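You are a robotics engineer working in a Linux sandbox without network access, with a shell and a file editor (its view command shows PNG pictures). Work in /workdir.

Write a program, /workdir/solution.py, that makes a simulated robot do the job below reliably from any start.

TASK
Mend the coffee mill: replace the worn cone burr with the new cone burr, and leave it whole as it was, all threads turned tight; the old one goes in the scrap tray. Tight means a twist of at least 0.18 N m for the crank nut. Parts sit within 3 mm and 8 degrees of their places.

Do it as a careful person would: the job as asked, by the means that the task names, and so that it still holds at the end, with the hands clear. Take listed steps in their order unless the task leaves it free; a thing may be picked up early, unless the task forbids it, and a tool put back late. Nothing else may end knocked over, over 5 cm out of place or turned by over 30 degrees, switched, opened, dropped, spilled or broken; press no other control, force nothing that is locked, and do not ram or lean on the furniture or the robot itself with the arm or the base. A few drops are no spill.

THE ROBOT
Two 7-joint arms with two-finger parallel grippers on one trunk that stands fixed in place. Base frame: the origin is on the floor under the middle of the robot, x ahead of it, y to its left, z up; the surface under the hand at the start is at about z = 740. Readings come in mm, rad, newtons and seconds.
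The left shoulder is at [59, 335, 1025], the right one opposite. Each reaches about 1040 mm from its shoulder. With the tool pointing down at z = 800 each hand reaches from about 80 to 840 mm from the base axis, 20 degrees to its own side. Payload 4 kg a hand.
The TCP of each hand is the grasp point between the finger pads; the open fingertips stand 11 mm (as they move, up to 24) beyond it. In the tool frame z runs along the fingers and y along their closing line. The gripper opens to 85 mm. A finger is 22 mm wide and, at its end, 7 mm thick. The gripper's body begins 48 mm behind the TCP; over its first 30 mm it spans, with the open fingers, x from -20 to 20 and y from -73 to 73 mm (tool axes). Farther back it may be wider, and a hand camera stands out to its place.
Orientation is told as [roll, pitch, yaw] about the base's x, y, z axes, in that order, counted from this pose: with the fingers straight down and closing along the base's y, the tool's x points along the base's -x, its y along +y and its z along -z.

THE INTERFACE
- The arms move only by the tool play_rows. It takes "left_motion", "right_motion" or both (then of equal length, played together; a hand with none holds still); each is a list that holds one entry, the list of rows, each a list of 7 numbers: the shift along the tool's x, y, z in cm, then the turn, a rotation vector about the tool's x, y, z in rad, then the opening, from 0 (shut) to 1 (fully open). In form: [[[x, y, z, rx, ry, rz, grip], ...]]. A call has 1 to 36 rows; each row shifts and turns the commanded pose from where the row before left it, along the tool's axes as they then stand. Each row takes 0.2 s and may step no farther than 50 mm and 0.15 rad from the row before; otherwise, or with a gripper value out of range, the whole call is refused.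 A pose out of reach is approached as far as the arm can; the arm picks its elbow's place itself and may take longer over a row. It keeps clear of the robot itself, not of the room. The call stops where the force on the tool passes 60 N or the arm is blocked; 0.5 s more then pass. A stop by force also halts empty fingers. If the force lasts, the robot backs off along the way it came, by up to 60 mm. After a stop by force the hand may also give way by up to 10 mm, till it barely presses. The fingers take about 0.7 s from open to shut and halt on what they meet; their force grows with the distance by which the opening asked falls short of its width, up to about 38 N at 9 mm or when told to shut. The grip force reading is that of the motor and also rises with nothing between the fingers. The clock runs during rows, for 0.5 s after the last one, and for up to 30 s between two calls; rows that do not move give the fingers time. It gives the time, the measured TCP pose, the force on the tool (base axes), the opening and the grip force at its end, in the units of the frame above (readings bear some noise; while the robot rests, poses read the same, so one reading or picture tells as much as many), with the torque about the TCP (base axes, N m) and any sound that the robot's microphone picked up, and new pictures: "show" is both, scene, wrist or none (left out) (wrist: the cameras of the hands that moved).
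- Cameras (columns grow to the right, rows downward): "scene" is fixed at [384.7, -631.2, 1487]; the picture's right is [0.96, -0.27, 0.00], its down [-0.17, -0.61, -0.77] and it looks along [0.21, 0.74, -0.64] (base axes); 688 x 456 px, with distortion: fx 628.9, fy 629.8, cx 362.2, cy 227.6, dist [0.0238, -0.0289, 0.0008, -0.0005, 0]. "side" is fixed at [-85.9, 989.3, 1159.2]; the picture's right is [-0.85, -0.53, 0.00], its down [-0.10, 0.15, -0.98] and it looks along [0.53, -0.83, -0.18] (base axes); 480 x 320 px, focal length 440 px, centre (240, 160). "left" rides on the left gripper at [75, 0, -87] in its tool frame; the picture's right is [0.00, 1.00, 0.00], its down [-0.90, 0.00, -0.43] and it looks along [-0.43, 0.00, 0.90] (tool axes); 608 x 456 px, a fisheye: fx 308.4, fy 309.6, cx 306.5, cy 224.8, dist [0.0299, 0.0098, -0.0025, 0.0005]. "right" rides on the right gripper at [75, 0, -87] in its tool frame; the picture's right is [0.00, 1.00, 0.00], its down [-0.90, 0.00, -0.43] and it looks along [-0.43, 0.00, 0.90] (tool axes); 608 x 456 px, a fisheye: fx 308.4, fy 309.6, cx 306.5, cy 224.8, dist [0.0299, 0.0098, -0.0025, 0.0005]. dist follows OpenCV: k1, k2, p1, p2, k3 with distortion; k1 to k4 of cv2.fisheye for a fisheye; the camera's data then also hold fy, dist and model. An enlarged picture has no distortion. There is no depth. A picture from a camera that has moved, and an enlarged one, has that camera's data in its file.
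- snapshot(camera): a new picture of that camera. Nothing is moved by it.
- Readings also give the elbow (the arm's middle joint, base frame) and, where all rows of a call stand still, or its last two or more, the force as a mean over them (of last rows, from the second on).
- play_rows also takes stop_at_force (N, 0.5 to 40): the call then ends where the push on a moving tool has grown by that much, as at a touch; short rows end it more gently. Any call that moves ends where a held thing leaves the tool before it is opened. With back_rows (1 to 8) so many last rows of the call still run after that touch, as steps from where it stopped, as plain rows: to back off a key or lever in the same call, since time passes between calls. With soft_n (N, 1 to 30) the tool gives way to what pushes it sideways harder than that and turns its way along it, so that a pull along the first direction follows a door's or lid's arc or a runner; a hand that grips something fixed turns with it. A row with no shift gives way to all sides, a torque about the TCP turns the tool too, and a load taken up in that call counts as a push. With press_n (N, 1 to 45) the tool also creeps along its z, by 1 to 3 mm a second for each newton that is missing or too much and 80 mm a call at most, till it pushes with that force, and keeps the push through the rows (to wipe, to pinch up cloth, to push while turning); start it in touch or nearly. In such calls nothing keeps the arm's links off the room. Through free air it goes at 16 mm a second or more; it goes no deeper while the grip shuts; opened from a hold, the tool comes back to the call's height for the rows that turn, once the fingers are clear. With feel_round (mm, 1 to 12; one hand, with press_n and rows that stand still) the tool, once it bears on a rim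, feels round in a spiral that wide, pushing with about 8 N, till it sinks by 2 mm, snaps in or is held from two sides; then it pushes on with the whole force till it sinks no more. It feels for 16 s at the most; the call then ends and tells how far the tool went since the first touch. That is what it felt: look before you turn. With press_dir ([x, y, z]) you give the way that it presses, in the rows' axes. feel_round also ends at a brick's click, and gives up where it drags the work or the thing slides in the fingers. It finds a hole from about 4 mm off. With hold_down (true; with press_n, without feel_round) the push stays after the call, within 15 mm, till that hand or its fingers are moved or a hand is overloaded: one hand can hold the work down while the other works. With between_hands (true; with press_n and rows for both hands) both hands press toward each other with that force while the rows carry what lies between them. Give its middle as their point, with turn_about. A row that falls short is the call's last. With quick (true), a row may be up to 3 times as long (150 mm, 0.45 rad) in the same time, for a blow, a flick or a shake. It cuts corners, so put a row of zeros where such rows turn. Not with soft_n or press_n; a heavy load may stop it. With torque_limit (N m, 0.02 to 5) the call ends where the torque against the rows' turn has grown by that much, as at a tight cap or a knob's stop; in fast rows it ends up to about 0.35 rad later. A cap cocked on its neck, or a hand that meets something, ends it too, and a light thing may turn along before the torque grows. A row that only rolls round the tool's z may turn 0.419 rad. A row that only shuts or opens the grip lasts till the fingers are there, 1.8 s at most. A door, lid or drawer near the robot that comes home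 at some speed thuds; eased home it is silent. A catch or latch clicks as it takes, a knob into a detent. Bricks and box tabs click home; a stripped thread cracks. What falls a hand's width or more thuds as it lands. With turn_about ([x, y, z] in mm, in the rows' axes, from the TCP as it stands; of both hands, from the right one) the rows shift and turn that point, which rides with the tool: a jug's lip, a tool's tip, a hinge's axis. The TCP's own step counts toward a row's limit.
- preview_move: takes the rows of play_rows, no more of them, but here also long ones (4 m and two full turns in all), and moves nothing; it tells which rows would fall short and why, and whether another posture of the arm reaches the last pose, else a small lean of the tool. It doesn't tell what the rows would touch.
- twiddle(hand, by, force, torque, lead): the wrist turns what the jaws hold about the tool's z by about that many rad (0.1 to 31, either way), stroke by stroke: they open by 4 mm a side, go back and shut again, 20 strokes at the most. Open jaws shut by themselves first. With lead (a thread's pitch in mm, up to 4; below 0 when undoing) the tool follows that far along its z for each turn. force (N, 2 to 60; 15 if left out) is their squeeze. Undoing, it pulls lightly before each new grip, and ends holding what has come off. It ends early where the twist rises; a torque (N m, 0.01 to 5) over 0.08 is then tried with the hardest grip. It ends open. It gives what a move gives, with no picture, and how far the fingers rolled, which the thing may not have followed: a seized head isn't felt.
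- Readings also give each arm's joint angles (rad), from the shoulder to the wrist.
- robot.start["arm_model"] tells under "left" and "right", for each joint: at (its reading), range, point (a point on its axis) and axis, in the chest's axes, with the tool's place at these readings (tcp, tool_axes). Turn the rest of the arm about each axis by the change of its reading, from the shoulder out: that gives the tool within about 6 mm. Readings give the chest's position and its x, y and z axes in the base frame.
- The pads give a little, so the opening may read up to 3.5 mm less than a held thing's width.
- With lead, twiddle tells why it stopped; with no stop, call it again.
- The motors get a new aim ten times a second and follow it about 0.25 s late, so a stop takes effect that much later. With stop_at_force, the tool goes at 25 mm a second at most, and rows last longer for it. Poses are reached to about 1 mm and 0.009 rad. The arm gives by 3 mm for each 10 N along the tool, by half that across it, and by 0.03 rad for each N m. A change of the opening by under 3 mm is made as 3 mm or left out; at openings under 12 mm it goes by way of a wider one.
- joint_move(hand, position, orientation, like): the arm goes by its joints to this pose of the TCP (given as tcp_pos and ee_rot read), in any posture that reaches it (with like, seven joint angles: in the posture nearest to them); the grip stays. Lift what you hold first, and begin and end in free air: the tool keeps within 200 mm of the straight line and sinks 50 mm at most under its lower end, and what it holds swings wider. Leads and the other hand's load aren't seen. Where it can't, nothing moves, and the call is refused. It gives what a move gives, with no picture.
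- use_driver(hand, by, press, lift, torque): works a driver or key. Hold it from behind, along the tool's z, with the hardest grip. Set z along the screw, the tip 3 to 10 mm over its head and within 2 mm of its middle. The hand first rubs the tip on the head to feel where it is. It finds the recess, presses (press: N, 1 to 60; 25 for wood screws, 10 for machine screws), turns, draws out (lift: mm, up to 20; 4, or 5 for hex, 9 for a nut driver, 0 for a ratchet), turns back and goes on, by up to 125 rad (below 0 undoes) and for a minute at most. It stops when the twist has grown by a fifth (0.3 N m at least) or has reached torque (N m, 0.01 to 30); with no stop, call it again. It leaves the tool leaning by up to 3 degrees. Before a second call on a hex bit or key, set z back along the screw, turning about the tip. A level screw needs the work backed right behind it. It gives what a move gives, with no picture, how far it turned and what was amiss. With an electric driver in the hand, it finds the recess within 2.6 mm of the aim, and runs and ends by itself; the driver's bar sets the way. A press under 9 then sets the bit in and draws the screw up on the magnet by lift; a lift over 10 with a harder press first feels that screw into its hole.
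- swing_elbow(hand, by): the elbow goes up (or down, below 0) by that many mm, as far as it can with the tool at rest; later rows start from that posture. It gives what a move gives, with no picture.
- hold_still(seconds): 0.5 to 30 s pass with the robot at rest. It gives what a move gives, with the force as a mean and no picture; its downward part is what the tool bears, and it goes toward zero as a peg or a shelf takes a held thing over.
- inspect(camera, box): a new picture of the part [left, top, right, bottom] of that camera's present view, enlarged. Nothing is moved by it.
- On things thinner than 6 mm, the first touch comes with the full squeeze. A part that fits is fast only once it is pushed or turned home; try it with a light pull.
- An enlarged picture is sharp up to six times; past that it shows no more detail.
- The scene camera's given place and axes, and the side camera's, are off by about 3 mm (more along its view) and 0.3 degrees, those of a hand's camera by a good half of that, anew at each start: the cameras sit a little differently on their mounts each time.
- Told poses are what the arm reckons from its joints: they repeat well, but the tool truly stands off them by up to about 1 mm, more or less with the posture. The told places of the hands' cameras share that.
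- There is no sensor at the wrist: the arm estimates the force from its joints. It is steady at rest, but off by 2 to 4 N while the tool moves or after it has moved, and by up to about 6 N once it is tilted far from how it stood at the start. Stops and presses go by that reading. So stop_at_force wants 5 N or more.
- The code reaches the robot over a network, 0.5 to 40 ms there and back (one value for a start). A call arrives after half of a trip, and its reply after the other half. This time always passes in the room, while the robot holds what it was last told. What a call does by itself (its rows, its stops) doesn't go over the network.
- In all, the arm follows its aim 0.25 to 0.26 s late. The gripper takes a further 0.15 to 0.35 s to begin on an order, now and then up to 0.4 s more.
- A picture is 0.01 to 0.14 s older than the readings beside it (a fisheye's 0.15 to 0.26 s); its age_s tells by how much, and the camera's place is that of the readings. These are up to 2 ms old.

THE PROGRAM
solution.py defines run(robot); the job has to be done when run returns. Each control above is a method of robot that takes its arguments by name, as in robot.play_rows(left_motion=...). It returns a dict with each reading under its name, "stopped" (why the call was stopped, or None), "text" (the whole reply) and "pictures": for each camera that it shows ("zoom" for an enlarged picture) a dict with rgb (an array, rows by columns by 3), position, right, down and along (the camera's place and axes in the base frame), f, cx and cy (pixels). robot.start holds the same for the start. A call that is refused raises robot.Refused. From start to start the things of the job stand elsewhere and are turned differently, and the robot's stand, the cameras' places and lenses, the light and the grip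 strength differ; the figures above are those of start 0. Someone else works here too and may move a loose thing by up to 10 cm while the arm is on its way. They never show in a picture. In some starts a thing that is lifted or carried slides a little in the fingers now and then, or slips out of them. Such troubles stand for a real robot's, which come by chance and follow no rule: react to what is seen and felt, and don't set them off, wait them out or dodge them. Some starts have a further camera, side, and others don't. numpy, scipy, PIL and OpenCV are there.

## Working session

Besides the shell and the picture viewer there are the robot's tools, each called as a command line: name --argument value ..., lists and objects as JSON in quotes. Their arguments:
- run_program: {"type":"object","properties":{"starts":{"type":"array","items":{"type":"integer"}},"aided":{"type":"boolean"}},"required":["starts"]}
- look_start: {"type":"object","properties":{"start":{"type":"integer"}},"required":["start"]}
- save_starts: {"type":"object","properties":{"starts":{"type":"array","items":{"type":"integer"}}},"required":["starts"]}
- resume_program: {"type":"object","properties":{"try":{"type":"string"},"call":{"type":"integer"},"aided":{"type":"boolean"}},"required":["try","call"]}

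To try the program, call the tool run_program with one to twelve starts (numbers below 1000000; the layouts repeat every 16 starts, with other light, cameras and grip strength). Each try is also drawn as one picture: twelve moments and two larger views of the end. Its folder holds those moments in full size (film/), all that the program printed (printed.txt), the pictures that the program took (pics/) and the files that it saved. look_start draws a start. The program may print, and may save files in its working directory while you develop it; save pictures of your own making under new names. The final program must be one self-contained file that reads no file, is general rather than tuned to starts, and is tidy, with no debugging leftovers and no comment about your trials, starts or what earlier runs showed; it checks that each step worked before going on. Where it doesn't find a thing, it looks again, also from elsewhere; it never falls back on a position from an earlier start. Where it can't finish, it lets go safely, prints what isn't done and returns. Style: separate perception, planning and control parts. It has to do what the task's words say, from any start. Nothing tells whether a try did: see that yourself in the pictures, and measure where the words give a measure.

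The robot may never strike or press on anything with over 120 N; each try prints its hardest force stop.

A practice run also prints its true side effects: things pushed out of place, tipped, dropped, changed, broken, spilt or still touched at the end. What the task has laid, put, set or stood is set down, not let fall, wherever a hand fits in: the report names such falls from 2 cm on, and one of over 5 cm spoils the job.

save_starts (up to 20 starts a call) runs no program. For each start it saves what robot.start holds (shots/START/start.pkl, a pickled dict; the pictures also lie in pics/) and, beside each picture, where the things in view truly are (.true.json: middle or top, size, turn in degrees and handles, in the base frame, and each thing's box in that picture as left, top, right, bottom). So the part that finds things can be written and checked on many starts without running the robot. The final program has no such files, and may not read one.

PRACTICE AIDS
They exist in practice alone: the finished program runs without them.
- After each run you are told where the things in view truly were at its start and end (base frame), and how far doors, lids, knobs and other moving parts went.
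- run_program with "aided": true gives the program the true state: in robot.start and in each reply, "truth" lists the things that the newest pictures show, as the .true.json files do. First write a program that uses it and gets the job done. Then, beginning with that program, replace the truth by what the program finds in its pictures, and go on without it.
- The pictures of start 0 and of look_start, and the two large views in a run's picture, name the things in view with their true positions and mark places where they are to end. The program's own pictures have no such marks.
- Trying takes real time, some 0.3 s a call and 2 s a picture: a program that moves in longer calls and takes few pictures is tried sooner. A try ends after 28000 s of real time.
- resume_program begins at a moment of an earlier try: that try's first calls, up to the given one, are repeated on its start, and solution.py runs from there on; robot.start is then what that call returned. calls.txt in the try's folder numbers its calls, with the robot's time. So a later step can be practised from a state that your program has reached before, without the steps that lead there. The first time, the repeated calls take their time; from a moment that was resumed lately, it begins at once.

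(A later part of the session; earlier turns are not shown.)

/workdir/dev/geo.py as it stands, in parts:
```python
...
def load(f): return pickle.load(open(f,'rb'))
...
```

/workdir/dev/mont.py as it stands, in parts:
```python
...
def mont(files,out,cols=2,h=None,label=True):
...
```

View /workdir/dev/m1.png

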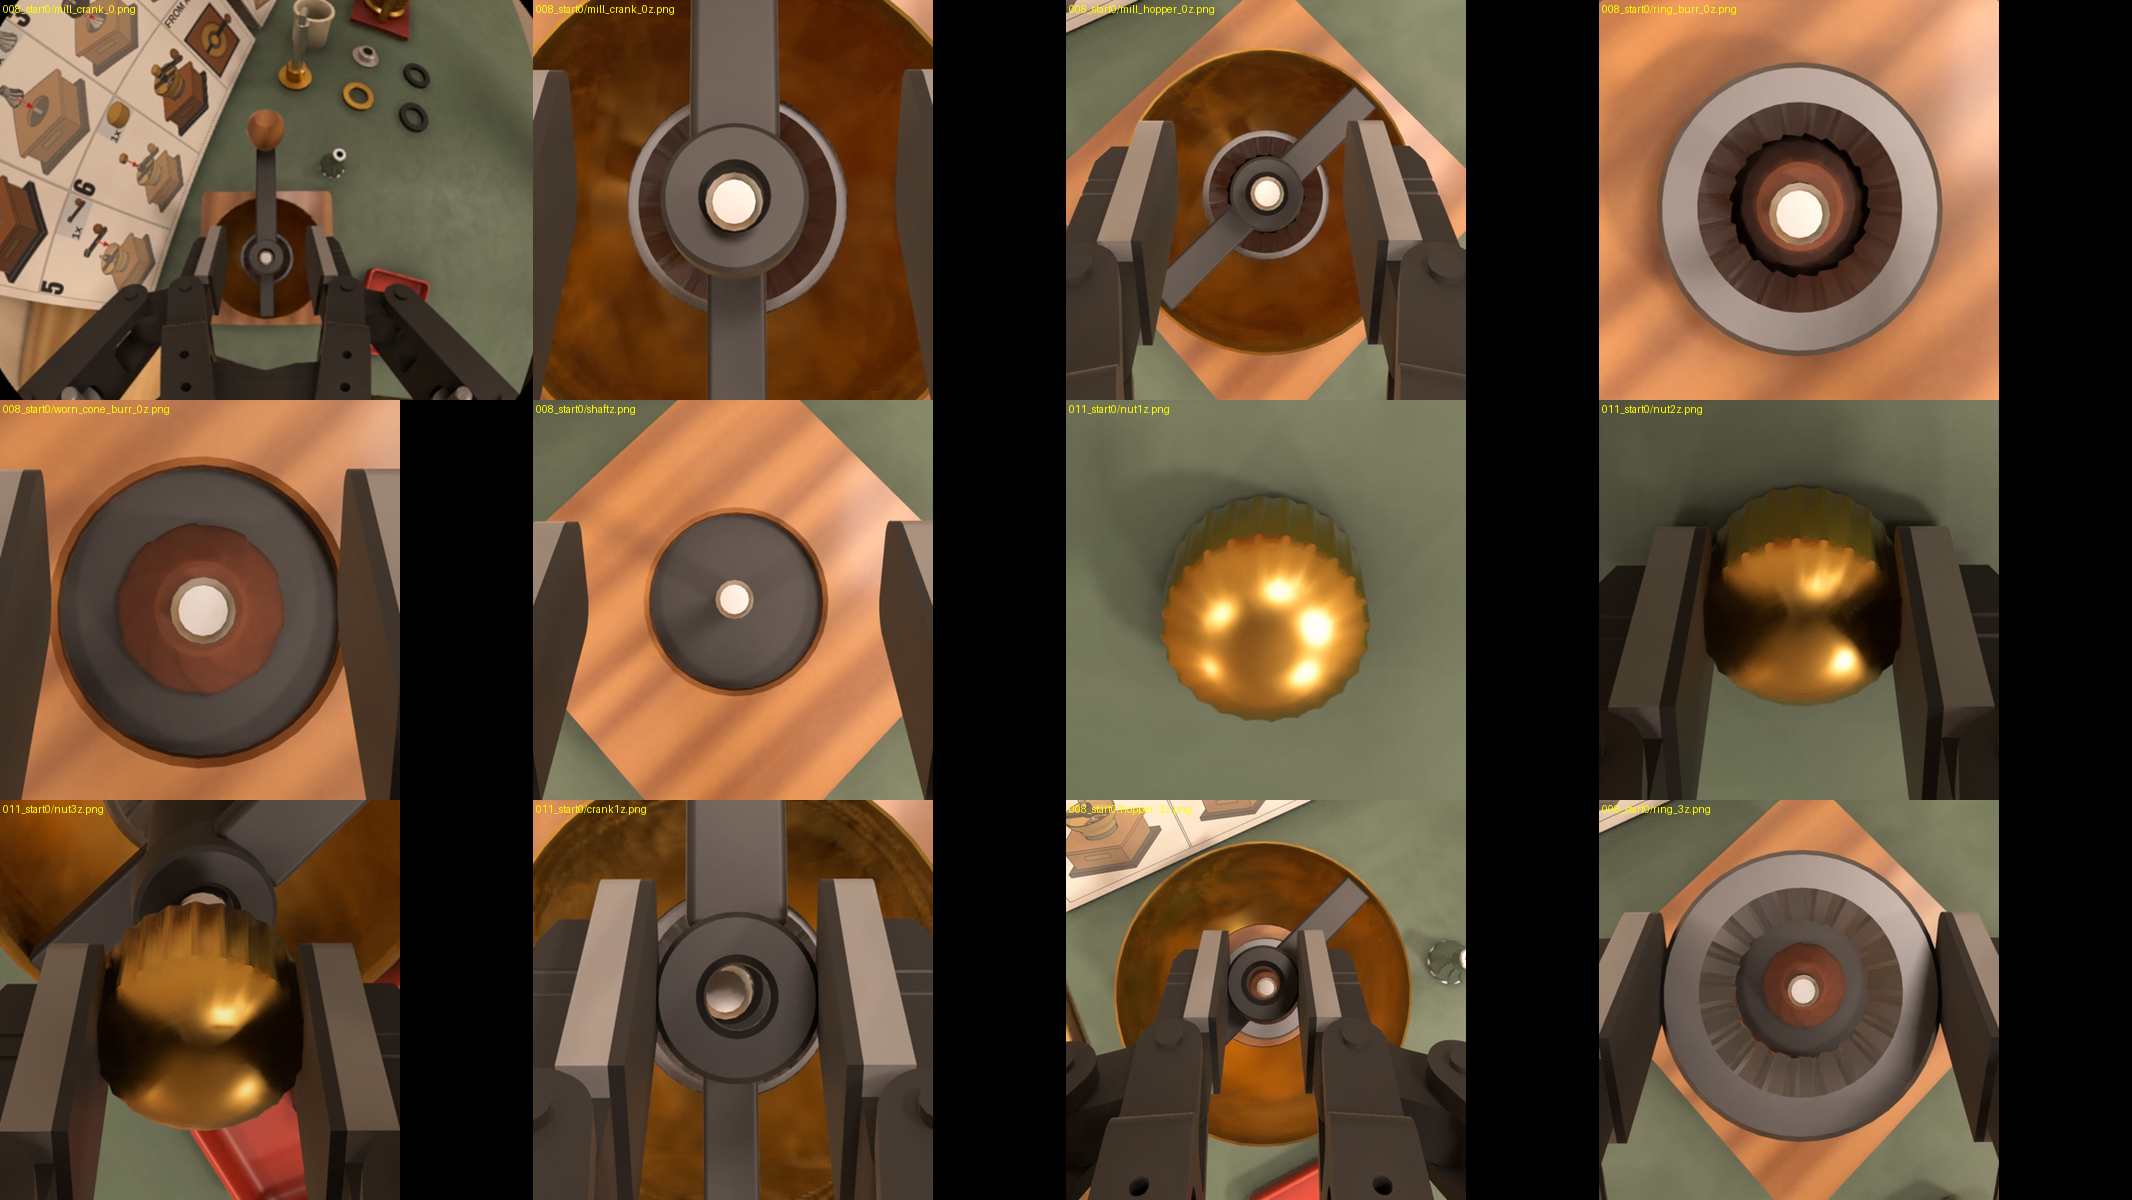

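```bash
mkdir -p /workdir/src && cd /workdir && cat > src/a_geometry.py <<'E'
import cv2
import numpy as np
from scipy.optimize import least_squares
from scipy.spatial.transform import Rotation

UP = np.array([0.0, 0.0, 1.0])


def wrap(angle, period=2 * np.pi):
    return (angle + period / 2) % period - period / 2


def direction(azimuth):
    return np.array([np.cos(azimuth), np.sin(azimuth), 0.0])


def azimuth_of(vector):
    return float(np.arctan2(vector[1], vector[0]))


def at_height(point, z):
    return np.array([point[0], point[1], z], float)


def level_distance(a, b):
    return float(np.hypot(a[0] - b[0], a[1] - b[1]))


def turn(vector):
    return Rotation.from_rotvec(vector).as_matrix()


def tool_axes(heading, lean):
    return turn(UP * heading) @ turn([0.0, -lean, 0.0]) @ np.diag([1.0, -1.0, -1.0])


def fingertip(width):
    return 57.15 * np.sqrt(1 - ((width / 2 - 4.6) / 57.15) ** 2) - 33.0

E
cat > dev/collect.py <<'E'
import pickle
from PIL import Image
class View:
    def __init__(self, picture, shift=(0, 0, 0)):
        self.rgb = picture["rgb"]
        self.axes = np.array([picture["right"], picture["down"], picture["along"]], float)
        self.origin = np.array(picture["position"], float) + shift
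        self.focal = np.array([picture["f"], picture.get("fy", picture["f"])])
        self.middle = np.array([picture["cx"], picture["cy"]])
        self.fisheye = picture["dist"] if picture.get("model") == "fisheye" else None
    def project(self, points):
        local = (np.asarray(points, float) - self.origin) @ self.axes.T
        if self.fisheye is None:
            return local[..., :2] / local[..., 2:] * self.focal + self.middle
        radius = np.maximum(np.hypot(local[..., 0], local[..., 1]), 1e-9)
        angle = np.arctan2(radius, local[..., 2])
        bent = angle * np.polyval([*self.fisheye[::-1], 1.0], angle ** 2)
        return local[..., :2] * (bent / radius)[..., None] * self.focal + self.middle
class Hand:
    def __init__(self, robot, side):
        self.robot, self.side, self.reply = robot, side, robot.start
        self.shoulder = np.add(robot.start["chest position"], robot.start["arm_model"][side]["point"][1])
        self.opening = min(self.read("opening"), 85.0)
        self.adopt_upright()
    def read(self, key): return self.reply[f"{self.side}_{key}"]
    @property
    def tcp(self): return np.array(self.read("tcp_pos"), float)
    @property
    def axes(self): return Rotation.from_euler("xyz", self.read("ee_rot")).as_matrix() @ np.diag([-1.0, 1.0, -1.0])
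    def outward(self, point): return azimuth_of(point - self.shoulder)
    def adopt(self):
        self.aim, self.aim_axes = self.tcp, self.axes
    def adopt_upright(self):
        self.adopt()
        roll = self.read("joint angles")[6] * (-1 if self.side == "left" else 1)
        guess = self.outward(self.tcp) + roll
        self.heading, self.lean = guess + wrap(azimuth_of(self.axes[:, 0]) - guess), 0.0
    def play(self, rows, **options):
        for first in range(0, len(rows), 36):
            self.reply = self.robot.play_rows(**{f"{self.side}_motion": [rows[first:first + 36]]}, **options)
            if self.reply["stopped"]: break
    def move(self, tcp, heading=None, lean=None, opening=None, step=35.0, rest=0, **options):
        heading = self.heading if heading is None else heading
        lean = self.lean if lean is None else lean
        self.opening = self.opening if opening is None else opening
        start, place, axes = self.aim, self.aim, self.aim_axes
        count = int(np.ceil(max(1, np.linalg.norm(tcp - start) / step, np.hypot(heading - self.heading, lean - self.lean) / 0.125)))
        rows = []
        for share in np.arange(1, count + 1) / count:
            next_place = start + (tcp - start) * share
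            next_axes = tool_axes(self.heading + (heading - self.heading) * share, self.lean + (lean - self.lean) * share)
            rotation = Rotation.from_matrix(axes.T @ next_axes).as_rotvec()
            rows.append([*map(float, axes.T @ (next_place - place) / 10), *map(float, rotation), self.opening / 85])
            place, axes = next_place, next_axes
        self.play(rows + [[0.0] * 6 + [self.opening / 85]] * rest, **options)
        self.heading, self.lean = heading, lean
        error = self.tcp - tcp
        if self.reply["stopped"] or np.linalg.norm(error) > 3:
            print('SHORT', np.round(tcp), np.round(error,1), self.reply['stopped'], self.read('joint angles'))
            self.adopt()
        else:
            self.aim = tcp + 0.6 * error
            self.aim_axes = turn(0.6 * Rotation.from_matrix(self.axes @ axes.T).as_rotvec()) @ axes
def run(robot):
    T={t['name']:t for t in robot.start['truth']}
    m=np.array(T['coffee mill']['centre']); b=np.array(T['cone burr']['centre'])
    side='left' if m[1]>0 else 'right'; other='right' if side=='left' else 'left'
    o=Hand(robot,other); o.move(np.array([330,500*np.sign(o.shoulder[1]),1120.]))
    a=Hand(robot,side); S={}
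    if abs(a.read('joint angles')[0])>1.5:
        a.reply=robot.joint_move(hand=side,position=[430,-170,1100],orientation=[0,0,0],like=[-0.17,0.3,-0.8,1.4,0.21,1.53,2.52]); a.adopt_upright(); print('jm',a.read('joint angles'),a.reply['t'])
    def snap(n):
        r=robot.snapshot(camera=side); S[n]=dict(r['pictures'][side],truth=r['truth'],tcp=a.tcp,tool=a.axes,j=a.read('joint angles')); return View(S[n])
    def zoom(n,v,P,size):
        uv=v.project(P); w=max(v.focal[0]*size/np.linalg.norm(P-v.origin),20)
        r=robot.inspect(camera=side,box=[int(x) for x in(uv[0]-w,uv[1]-w,uv[0]+w,uv[1]+w)]); S[n]=dict(r['pictures']['zoom'],truth=r['truth'],tcp=a.tcp,tool=a.axes)
    a.move(np.array([480,0,1060.]),0,0,rest=2); v=snap('near'); zoom('burr',v,b,40)
    a.move(np.array([480,0,1060.]),0,0.66,rest=2); v=snap('far'); zoom('mill',v,at_height(m,870),110)
    h=a.outward(m); r=level_distance(m,a.shoulder); top=min(1025+np.sqrt(733**2-r*r)-309.5,950)
    a.move(at_height(m,985)-direction(h)*14,h,0.66,rest=2); v=snap('top'); zoom('topz',v,at_height(m,880),100); zoom('topzz',v,at_height(m,880),55)
    a.move(at_height(m,985)-direction(h)*50,h,0)
    for k,d in enumerate((0,-2.1,2.1)):
        a.move(at_height(m,top),h+d,0,rest=2); v=snap(f'v{k}'); zoom(f'v{k}z',v,at_height(m,875),60)
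    print(side,top,S['top']['j'],S['v0']['j'],S['v1']['j'][6],S['v2']['j'][6],a.reply['t'])
    pickle.dump(S,open('shots.pkl','wb'))
E
cat src/a_geometry.py dev/collect.py > solution.py
```

```text
(no output)
```

run_program --starts '[0,1,2,3,4,5,6,7]' --aided true

```text
start 0: the program crashed; ended at 10 s after 4 calls; force stops 0; side effects: none; picture: runs/014_start0/film.png
truly, at the start (base frame, mm): coffee mill middle [678.0, 29.0, 822.0], turned -72.0 degrees; cone burr middle [634.0, -106.0, 760.0], turned 164.0 degrees; ring burr middle [678.0, 29.0, 820.0], turned -72.0 degrees; mill hopper middle [678.0, 29.0, 855.0], turned -72.0 degrees; mill crank middle [691.0, -11.0, 903.0], turned -72.0 degrees; crank nut middle [678.0, 29.0, 903.0], turned -72.0 degrees; worn cone burr middle [678.0, 29.0, 826.0], turned -72.0 degrees; scrap tray top [516.0, 54.0, 744.0], turned -90.0 degrees; valve needle middle [611.0, 231.0, 798.0], turned -90.0 degrees; tower shelf middle [421.0, 324.0, 760.0], turned -90.0 degrees; upper post middle [611.0, 278.0, 811.0], turned -90.0 degrees; piston seal middle [531.0, -221.0, 744.0], turned -90.0 degrees; dome nut middle [341.0, 284.0, 749.0], turned -90.0 degrees; tower shelf middle [511.0, 324.0, 760.0], turned -90.0 degrees; upper post middle [611.0, 324.0, 811.0], turned -90.0 degrees; shelf rest middle [466.0, 324.0, 747.0], turned -90.0 degrees
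truly, at the end (base frame, mm): coffee mill middle [678.0, 29.0, 822.0], turned -72.0 degrees; cone burr middle [634.0, -106.0, 760.0], turned 164.0 degrees; ring burr middle [678.0, 29.0, 820.0], turned -72.0 degrees; mill hopper middle [678.0, 29.0, 855.0], turned -72.0 degrees; mill crank middle [691.0, -11.0, 903.0], turned -72.0 degrees; crank nut middle [678.0, 29.0, 903.0], turned -72.0 degrees; worn cone burr middle [678.0, 29.0, 826.0], turned -72.0 degrees; scrap tray top [516.0, 54.0, 744.0], turned -90.0 degrees; scrap tray middle [516.0, 54.0, 750.0], turned -90.0 degrees; valve needle middle [611.0, 231.0, 798.0], turned -90.0 degrees; piston seal middle [531.0, -221.0, 744.0], turned -90.0 degrees; upper post middle [611.0, 278.0, 811.0], turned -90.0 degrees; spacer ring middle [621.0, -221.0, 744.0], turned -90.0 degrees; piston middle [716.0, -221.0, 804.0], turned -90.0 degrees; upper post middle [611.0, 324.0, 811.0], turned -90.0 degrees; spare group head middle [606.0, -486.0, 819.0], turned -90.0 degrees
Traceback (most recent call last):
  File "solution.py", line 116, in run
    a.move(np.array([480,0,1060.]),0,0,rest=2); v=snap('near'); zoom('burr',v,b,40)
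                                                                ~~~~^^^^^^^^^^^^^^^
  File "solution.py", line 115, in zoom
    r=robot.inspect(camera=side,box=[int(x) for x in(uv[0]-w,uv[1]-w,uv[0]+w,uv[1]+w)]); S[n]=dict(r['pictures']['zoom'],truth=r['truth'],tcp=a.tcp,tool=a.axes)
Refused: -4 is not a number from 0 to 456

start 1: the program ran to its end; ended at 30 s after 21 calls; force stops 0; side effects: none; picture: runs/014_start1/film.png
truly, at the start (base frame, mm): coffee mill middle [678.0, -29.0, 822.0], turned -145.0 degrees; cone burr middle [514.0, -56.0, 760.0], turned 49.0 degrees; ring burr middle [678.0, -29.0, 820.0], turned -145.0 degrees; mill hopper middle [678.0, -29.0, 855.0], turned -145.0 degrees; mill crank middle [644.0, -54.0, 903.0], turned -145.0 degrees; crank nut middle [678.0, -29.0, 903.0], turned -145.0 degrees; worn cone burr middle [678.0, -29.0, 826.0], turned -145.0 degrees; scrap tray top [516.0, 54.0, 744.0], turned -90.0 degrees; valve needle middle [611.0, 231.0, 798.0], turned -90.0 degrees; upper post middle [611.0, 278.0, 811.0], turned -90.0 degrees; tower shelf middle [421.0, 324.0, 760.0], turned -90.0 degrees; dome nut middle [341.0, 284.0, 749.0], turned -90.0 degrees; upper post middle [611.0, 324.0, 811.0], turned -90.0 degrees; tower shelf middle [511.0, 324.0, 760.0], turned -90.0 degrees; shelf rest middle [466.0, 324.0, 747.0], turned -90.0 degrees; scrap tray middle [516.0, 54.0, 750.0], turned -90.0 degrees
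truly, at the end (base frame, mm): coffee mill middle [678.0, -29.0, 822.0], turned -145.0 degrees; cone burr middle [514.0, -56.0, 760.0], turned 49.0 degrees; ring burr middle [678.0, -29.0, 820.0], turned -145.0 degrees; mill hopper middle [678.0, -29.0, 855.0], turned -145.0 degrees; mill crank middle [644.0, -54.0, 903.0], turned -145.0 degrees; crank nut middle [678.0, -29.0, 903.0], turned -145.0 degrees; worn cone burr middle [678.0, -29.0, 826.0], turned -145.0 degrees; scrap tray top [516.0, 54.0, 744.0], turned -90.0 degrees; mill leaflet middle [896.0, -75.0, 873.0], turned -91.0 degrees; piston middle [716.0, -221.0, 804.0], turned -90.0 degrees; scrap tray middle [516.0, 54.0, 750.0], turned -90.0 degrees; spacer ring middle [621.0, -221.0, 744.0], turned -90.0 degrees; valve needle middle [611.0, 231.0, 798.0], turned -90.0 degrees; piston seal middle [531.0, -221.0, 744.0], turned -90.0 degrees; cylinder liner middle [716.0, -311.0, 772.0], turned -90.0 degrees; upper post middle [611.0, 278.0, 811.0], turned -90.0 degrees
right 950 [0.269, 0.552, -0.279, 1.56, 0.372, 0.405, -0.29] [0.428, 1.122, -0.182, 0.293, 0.164, 1.733, -0.024] -2.089 2.053 29.6

start 2: the program ran to its end; ended at 30 s after 21 calls; force stops 0; side effects: none; picture: runs/014_start2/film.png
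truly, at the start (base frame, mm): coffee mill middle [641.0, 39.0, 822.0], turned -69.0 degrees; cone burr middle [500.0, -150.0, 760.0], turned 129.0 degrees; ring burr middle [641.0, 39.0, 820.0], turned -69.0 degrees; mill hopper middle [641.0, 39.0, 855.0], turned -69.0 degrees; mill crank middle [656.0, 0.0, 903.0], turned -69.0 degrees; crank nut middle [641.0, 39.0, 903.0], turned -69.0 degrees; worn cone burr middle [641.0, 39.0, 826.0], turned -69.0 degrees; scrap tray top [485.0, -6.0, 744.0], turned 98.0 degrees; valve needle middle [611.0, 231.0, 798.0], turned -90.0 degrees; piston seal middle [531.0, -221.0, 744.0], turned -90.0 degrees; upper post middle [611.0, 278.0, 811.0], turned -90.0 degrees; tower shelf middle [421.0, 324.0, 760.0], turned -90.0 degrees; dome nut middle [341.0, 284.0, 749.0], turned -90.0 degrees; scrap tray middle [485.0, -6.0, 750.0], turned 98.0 degrees; piston seal middle [531.0, -306.0, 744.0], turned -90.0 degrees; upper post middle [611.0, 324.0, 811.0], turned -90.0 degrees
truly, at the end (base frame, mm): coffee mill middle [641.0, 39.0, 822.0], turned -69.0 degrees; cone burr middle [500.0, -150.0, 760.0], turned 129.0 degrees; ring burr middle [641.0, 39.0, 820.0], turned -69.0 degrees; mill hopper middle [641.0, 39.0, 855.0], turned -69.0 degrees; mill crank middle [656.0, 0.0, 903.0], turned -69.0 degrees; crank nut middle [641.0, 39.0, 903.0], turned -69.0 degrees; worn cone burr middle [641.0, 39.0, 826.0], turned -69.0 degrees; scrap tray top [485.0, -6.0, 744.0], turned 98.0 degrees; valve needle middle [611.0, 231.0, 798.0], turned -90.0 degrees; scrap tray middle [485.0, -6.0, 750.0], turned 98.0 degrees; upper post middle [611.0, 278.0, 811.0], turned -90.0 degrees; mill leaflet middle [876.0, -72.0, 873.0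], turned -86.0 degrees; upper post middle [611.0, 324.0, 811.0], turned -90.0 degrees; piston middle [716.0, -221.0, 804.0], turned -90.0 degrees; peg board middle [611.0, 324.0, 757.0], turned -90.0 degrees; spacer ring middle [621.0, -221.0, 744.0], turned -90.0 degrees
left 950 [0.136, 0.504, -0.475, 1.691, 0.639, 0.387, -0.534] [0.318, 0.97, -0.485, 0.686, 0.391, 1.546, -0.152] 1.854 -2.131 29.9

start 3: the program ran to its end; ended at 29 s after 21 calls; force stops 0; side effects: none; picture: runs/014_start3/film.png
truly, at the start (base frame, mm): coffee mill middle [674.0, 25.0, 822.0], turned -48.0 degrees; cone burr middle [606.0, 173.0, 760.0], turned 102.0 degrees; ring burr middle [674.0, 25.0, 820.0], turned -48.0 degrees; mill hopper middle [674.0, 25.0, 855.0], turned -48.0 degrees; mill crank middle [702.0, -6.0, 903.0], turned -48.0 degrees; crank nut middle [674.0, 25.0, 903.0], turned -48.0 degrees; worn cone burr middle [674.0, 25.0, 826.0], turned -48.0 degrees; scrap tray top [441.0, 35.0, 744.0], turned -90.0 degrees; valve needle middle [611.0, 331.0, 798.0], turned -90.0 degrees; piston seal middle [531.0, -121.0, 744.0], turned -90.0 degrees; piston seal middle [531.0, -206.0, 744.0], turned -90.0 degrees; scrap tray middle [441.0, 35.0, 750.0], turned -90.0 degrees; upper post middle [611.0, 378.0, 811.0], turned -90.0 degrees; dome nut middle [341.0, 384.0, 749.0], turned -90.0 degrees; spacer ring middle [621.0, -121.0, 744.0], turned -90.0 degrees; tower shelf middle [421.0, 424.0, 760.0], turned -90.0 degrees
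truly, at the end (base frame, mm): coffee mill middle [674.0, 25.0, 822.0], turned -48.0 degrees; cone burr middle [606.0, 173.0, 760.0], turned 102.0 degrees; ring burr middle [674.0, 25.0, 820.0], turned -48.0 degrees; mill hopper middle [674.0, 25.0, 855.0], turned -48.0 degrees; mill crank middle [702.0, -6.0, 903.0], turned -48.0 degrees; crank nut middle [674.0, 25.0, 903.0], turned -48.0 degrees; worn cone burr middle [674.0, 25.0, 826.0], turned -48.0 degrees; scrap tray top [441.0, 35.0, 744.0], turned -90.0 degrees; piston middle [716.0, -121.0, 804.0], turned -90.0 degrees; mill leaflet middle [890.0, 26.0, 873.0], turned -89.0 degrees; spacer ring middle [621.0, -121.0, 744.0], turned -90.0 degrees; piston seal middle [531.0, -121.0, 744.0], turned -90.0 degrees; cylinder liner middle [716.0, -211.0, 772.0], turned -90.0 degrees; scrap tray middle [441.0, 35.0, 750.0], turned -90.0 degrees; piston collar middle [621.0, -206.0, 748.0], turned -90.0 degrees; piston seal middle [531.0, -206.0, 744.0], turned -90.0 degrees
left 950 [0.262, 0.55, -0.297, 1.566, 0.379, 0.405, -0.3] [0.424, 1.107, -0.262, 0.335, 0.241, 1.712, -0.038] 2.026 -2.098 29.2

start 4: the program ran to its end; ended at 29 s after 21 calls; force stops 0; side effects: none; picture: runs/014_start4/film.png
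truly, at the start (base frame, mm): coffee mill middle [658.0, -39.0, 822.0], turned -102.0 degrees; cone burr middle [467.0, -61.0, 760.0], turned -69.0 degrees; ring burr middle [658.0, -39.0, 820.0], turned -102.0 degrees; mill hopper middle [658.0, -39.0, 855.0], turned -102.0 degrees; mill crank middle [650.0, -80.0, 903.0], turned -102.0 degrees; crank nut middle [658.0, -39.0, 903.0], turned -102.0 degrees; worn cone burr middle [658.0, -39.0, 826.0], turned -102.0 degrees; scrap tray top [497.0, 48.0, 744.0], turned 1.0 degrees; piston seal middle [531.0, -171.0, 744.0], turned -90.0 degrees; piston seal middle [531.0, -256.0, 744.0], turned -90.0 degrees; spacer ring middle [621.0, -171.0, 744.0], turned -90.0 degrees; piston collar middle [621.0, -256.0, 748.0], turned -90.0 degrees; scrap tray middle [497.0, 48.0, 750.0], turned 1.0 degrees; piston middle [716.0, -171.0, 804.0], turned -90.0 degrees
truly, at the end (base frame, mm): coffee mill middle [658.0, -39.0, 822.0], turned -102.0 degrees; cone burr middle [467.0, -61.0, 760.0], turned -69.0 degrees; ring burr middle [658.0, -39.0, 820.0], turned -102.0 degrees; mill hopper middle [658.0, -39.0, 855.0], turned -102.0 degrees; mill crank middle [650.0, -80.0, 903.0], turned -102.0 degrees; crank nut middle [658.0, -39.0, 903.0], turned -102.0 degrees; worn cone burr middle [658.0, -39.0, 826.0], turned -102.0 degrees; scrap tray top [497.0, 48.0, 744.0], turned 1.0 degrees; piston middle [716.0, -171.0, 804.0], turned -90.0 degrees; spacer ring middle [621.0, -171.0, 744.0], turned -90.0 degrees; mill leaflet middle [883.0, -18.0, 873.0], turned -86.0 degrees; scrap tray middle [497.0, 48.0, 750.0], turned 1.0 degrees; piston seal middle [531.0, -171.0, 744.0], turned -90.0 degrees; cylinder liner middle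 [716.0, -261.0, 772.0], turned -90.0 degrees; piston collar middle [621.0, -256.0, 748.0], turned -90.0 degrees; piston seal middle [531.0, -256.0, 744.0], turned -90.0 degrees
right 950 [0.209, 0.513, -0.358, 1.639, 0.492, 0.386, -0.405] [0.354, 1.018, -0.407, 0.562, 0.346, 1.6, -0.106] -2.105 1.923 29.3

start 5: the program ran to its end; ended at 30 s after 21 calls; force stops 0; side effects: none; picture: runs/014_start5/film.png
truly, at the start (base frame, mm): coffee mill middle [669.0, 15.0, 822.0], turned -52.0 degrees; cone burr middle [520.0, -127.0, 760.0], turned 49.0 degrees; ring burr middle [669.0, 15.0, 820.0], turned -52.0 degrees; mill hopper middle [669.0, 15.0, 855.0], turned -52.0 degrees; mill crank middle [695.0, -18.0, 903.0], turned -52.0 degrees; crank nut middle [669.0, 15.0, 903.0], turned -52.0 degrees; worn cone burr middle [669.0, 15.0, 826.0], turned -52.0 degrees; scrap tray top [496.0, -8.0, 744.0], turned 1.0 degrees; valve needle middle [611.0, 231.0, 798.0], turned -90.0 degrees; upper post middle [611.0, 278.0, 811.0], turned -90.0 degrees; upper post middle [611.0, 324.0, 811.0], turned -90.0 degrees; lower post middle [611.0, 370.0, 818.0], turned -90.0 degrees; tower shelf middle [511.0, 324.0, 760.0], turned -90.0 degrees; tower shelf middle [421.0, 324.0, 760.0], turned -90.0 degrees; shelf rest middle [466.0, 324.0, 747.0], turned -90.0 degrees; lower post middle [611.0, 416.0, 818.0], turned -90.0 degrees
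truly, at the end (base frame, mm): coffee mill middle [669.0, 15.0, 822.0], turned -52.0 degrees; cone burr middle [520.0, -127.0, 760.0], turned 49.0 degrees; ring burr middle [669.0, 15.0, 820.0], turned -52.0 degrees; mill hopper middle [669.0, 15.0, 855.0], turned -52.0 degrees; mill crank middle [695.0, -18.0, 903.0], turned -52.0 degrees; crank nut middle [669.0, 15.0, 903.0], turned -52.0 degrees; worn cone burr middle [669.0, 15.0, 826.0], turned -52.0 degrees; scrap tray top [496.0, -8.0, 744.0], turned 1.0 degrees; mill leaflet middle [879.0, -68.0, 873.0], turned -90.0 degrees; valve needle middle [611.0, 231.0, 798.0], turned -90.0 degrees; scrap tray middle [496.0, -8.0, 750.0], turned 1.0 degrees; piston middle [716.0, -221.0, 804.0], turned -90.0 degrees; upper post middle [611.0, 278.0, 811.0], turned -90.0 degrees; spacer ring middle [621.0, -221.0, 744.0], turned -90.0 degrees; piston seal middle [531.0, -221.0, 744.0], turned -90.0 degrees; upper post middle [611.0, 324.0, 811.0], turned -90.0 degrees
left 950 [0.227, 0.562, -0.379, 1.562, 0.492, 0.424, -0.387] [0.426, 1.124, -0.391, 0.311, 0.361, 1.73, -0.065] 2.009 -2.119 29.7

start 6: the program ran to its end; ended at 29 s after 21 calls; force stops 0; side effects: none; picture: runs/014_start6/film.png
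truly, at the start (base frame, mm): coffee mill middle [676.0, 17.0, 822.0], turned -86.0 degrees; cone burr middle [444.0, -36.0, 760.0], turned -92.0 degrees; ring burr middle [676.0, 17.0, 820.0], turned -86.0 degrees; mill hopper middle [676.0, 17.0, 855.0], turned -86.0 degrees; mill crank middle [679.0, -25.0, 903.0], turned -86.0 degrees; crank nut middle [676.0, 17.0, 903.0], turned -86.0 degrees; worn cone burr middle [676.0, 17.0, 826.0], turned -86.0 degrees; scrap tray top [516.0, 54.0, 744.0], turned -90.0 degrees; valve needle middle [611.0, 231.0, 798.0], turned -90.0 degrees; tower shelf middle [421.0, 324.0, 760.0], turned -90.0 degrees; upper post middle [611.0, 278.0, 811.0], turned -90.0 degrees; dome nut middle [341.0, 284.0, 749.0], turned -90.0 degrees; tower shelf middle [511.0, 324.0, 760.0], turned -90.0 degrees; upper post middle [611.0, 324.0, 811.0], turned -90.0 degrees; shelf rest middle [466.0, 324.0, 747.0], turned -90.0 degrees; lower post middle [611.0, 370.0, 818.0], turned -90.0 degrees
truly, at the end (base frame, mm): coffee mill middle [676.0, 17.0, 822.0], turned -86.0 degrees; cone burr middle [444.0, -36.0, 760.0], turned -92.0 degrees; ring burr middle [676.0, 17.0, 820.0], turned -86.0 degrees; mill hopper middle [676.0, 17.0, 855.0], turned -86.0 degrees; mill crank middle [679.0, -25.0, 903.0], turned -86.0 degrees; crank nut middle [676.0, 17.0, 903.0], turned -86.0 degrees; worn cone burr middle [676.0, 17.0, 826.0], turned -86.0 degrees; scrap tray top [516.0, 54.0, 744.0], turned -90.0 degrees; mill leaflet middle [869.0, -64.0, 873.0], turned -90.0 degrees; scrap tray middle [516.0, 54.0, 750.0], turned -90.0 degrees; valve needle middle [611.0, 231.0, 798.0], turned -90.0 degrees; piston middle [716.0, -221.0, 804.0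], turned -90.0 degrees; upper post middle [611.0, 278.0, 811.0], turned -90.0 degrees; spacer ring middle [621.0, -221.0, 744.0], turned -90.0 degrees; piston seal middle [531.0, -221.0, 744.0], turned -90.0 degrees; upper post middle [611.0, 324.0, 811.0], turned -90.0 degrees
left 950 [0.339, 0.546, -0.194, 1.557, 0.255, 0.393, -0.199] [0.456, 1.143, -0.127, 0.244, 0.119, 1.758, -0.007] 2.07 -2.082 29.3

start 7: the program ran to its end; ended at 30 s after 21 calls; force stops 0; side effects: none; picture: runs/014_start7/film.png
truly, at the start (base frame, mm): coffee mill middle [657.0, -6.0, 822.0], turned -82.0 degrees; cone burr middle [480.0, -37.0, 760.0], turned -96.0 degrees; ring burr middle [657.0, -6.0, 820.0], turned -82.0 degrees; mill hopper middle [657.0, -6.0, 855.0], turned -82.0 degrees; mill crank middle [663.0, -48.0, 903.0], turned -82.0 degrees; crank nut middle [657.0, -6.0, 903.0], turned -82.0 degrees; worn cone burr middle [657.0, -6.0, 826.0], turned -82.0 degrees; scrap tray top [516.0, 104.0, 744.0], turned -90.0 degrees; valve needle middle [611.0, 281.0, 798.0], turned -90.0 degrees; scrap tray middle [516.0, 104.0, 750.0], turned -90.0 degrees; upper post middle [611.0, 328.0, 811.0], turned -90.0 degrees; tower shelf middle [421.0, 374.0, 760.0], turned -90.0 degrees; dome nut middle [341.0, 334.0, 749.0], turned -90.0 degrees; upper post middle [611.0, 374.0, 811.0], turned -90.0 degrees; tower shelf middle [511.0, 374.0, 760.0], turned -90.0 degrees; piston seal middle [531.0, -171.0, 744.0], turned -90.0 degrees
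truly, at the end (base frame, mm): coffee mill middle [657.0, -6.0, 822.0], turned -82.0 degrees; cone burr middle [480.0, -37.0, 760.0], turned -96.0 degrees; ring burr middle [657.0, -6.0, 820.0], turned -82.0 degrees; mill hopper middle [657.0, -6.0, 855.0], turned -82.0 degrees; mill crank middle [663.0, -48.0, 903.0], turned -82.0 degrees; crank nut middle [657.0, -6.0, 903.0], turned -82.0 degrees; worn cone burr middle [657.0, -6.0, 826.0], turned -82.0 degrees; scrap tray top [516.0, 104.0, 744.0], turned -90.0 degrees; piston middle [716.0, -171.0, 804.0], turned -90.0 degrees; mill leaflet middle [886.0, -17.0, 873.0], turned -90.0 degrees; spacer ring middle [621.0, -171.0, 744.0], turned -90.0 degrees; scrap tray middle [516.0, 104.0, 750.0], turned -90.0 degrees; piston seal middle [531.0, -171.0, 744.0], turned -90.0 degrees; cylinder liner middle [716.0, -261.0, 772.0], turned -90.0 degrees; valve needle middle [611.0, 281.0, 798.0], turned -90.0 degrees; piston collar middle [621.0, -256.0, 748.0], turned -90.0 degrees
right 950 [0.246, 0.548, -0.379, 1.592, 0.513, 0.408, -0.415] [0.426, 1.086, -0.414, 0.407, 0.37, 1.682, -0.087] -2.119 1.979 30.2
```

```bash
cd /workdir; cat > dev/show.py <<'E'
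import pickle,sys
sys.path.insert(0,'dev'); from mont import mont
S=pickle.load(open('runs/014_start3/shots.pkl','rb')); S2=pickle.load(open('runs/014_start1/shots.pkl','rb'))
mont([S[k]['rgb'] for k in('near','far','burr','mill')]+[S2[k]['rgb'] for k in('topz','v0','v0z','v1z')],'dev/m1.png',4,360)
E
python3 dev/show.py
```

```text
(no output)
```

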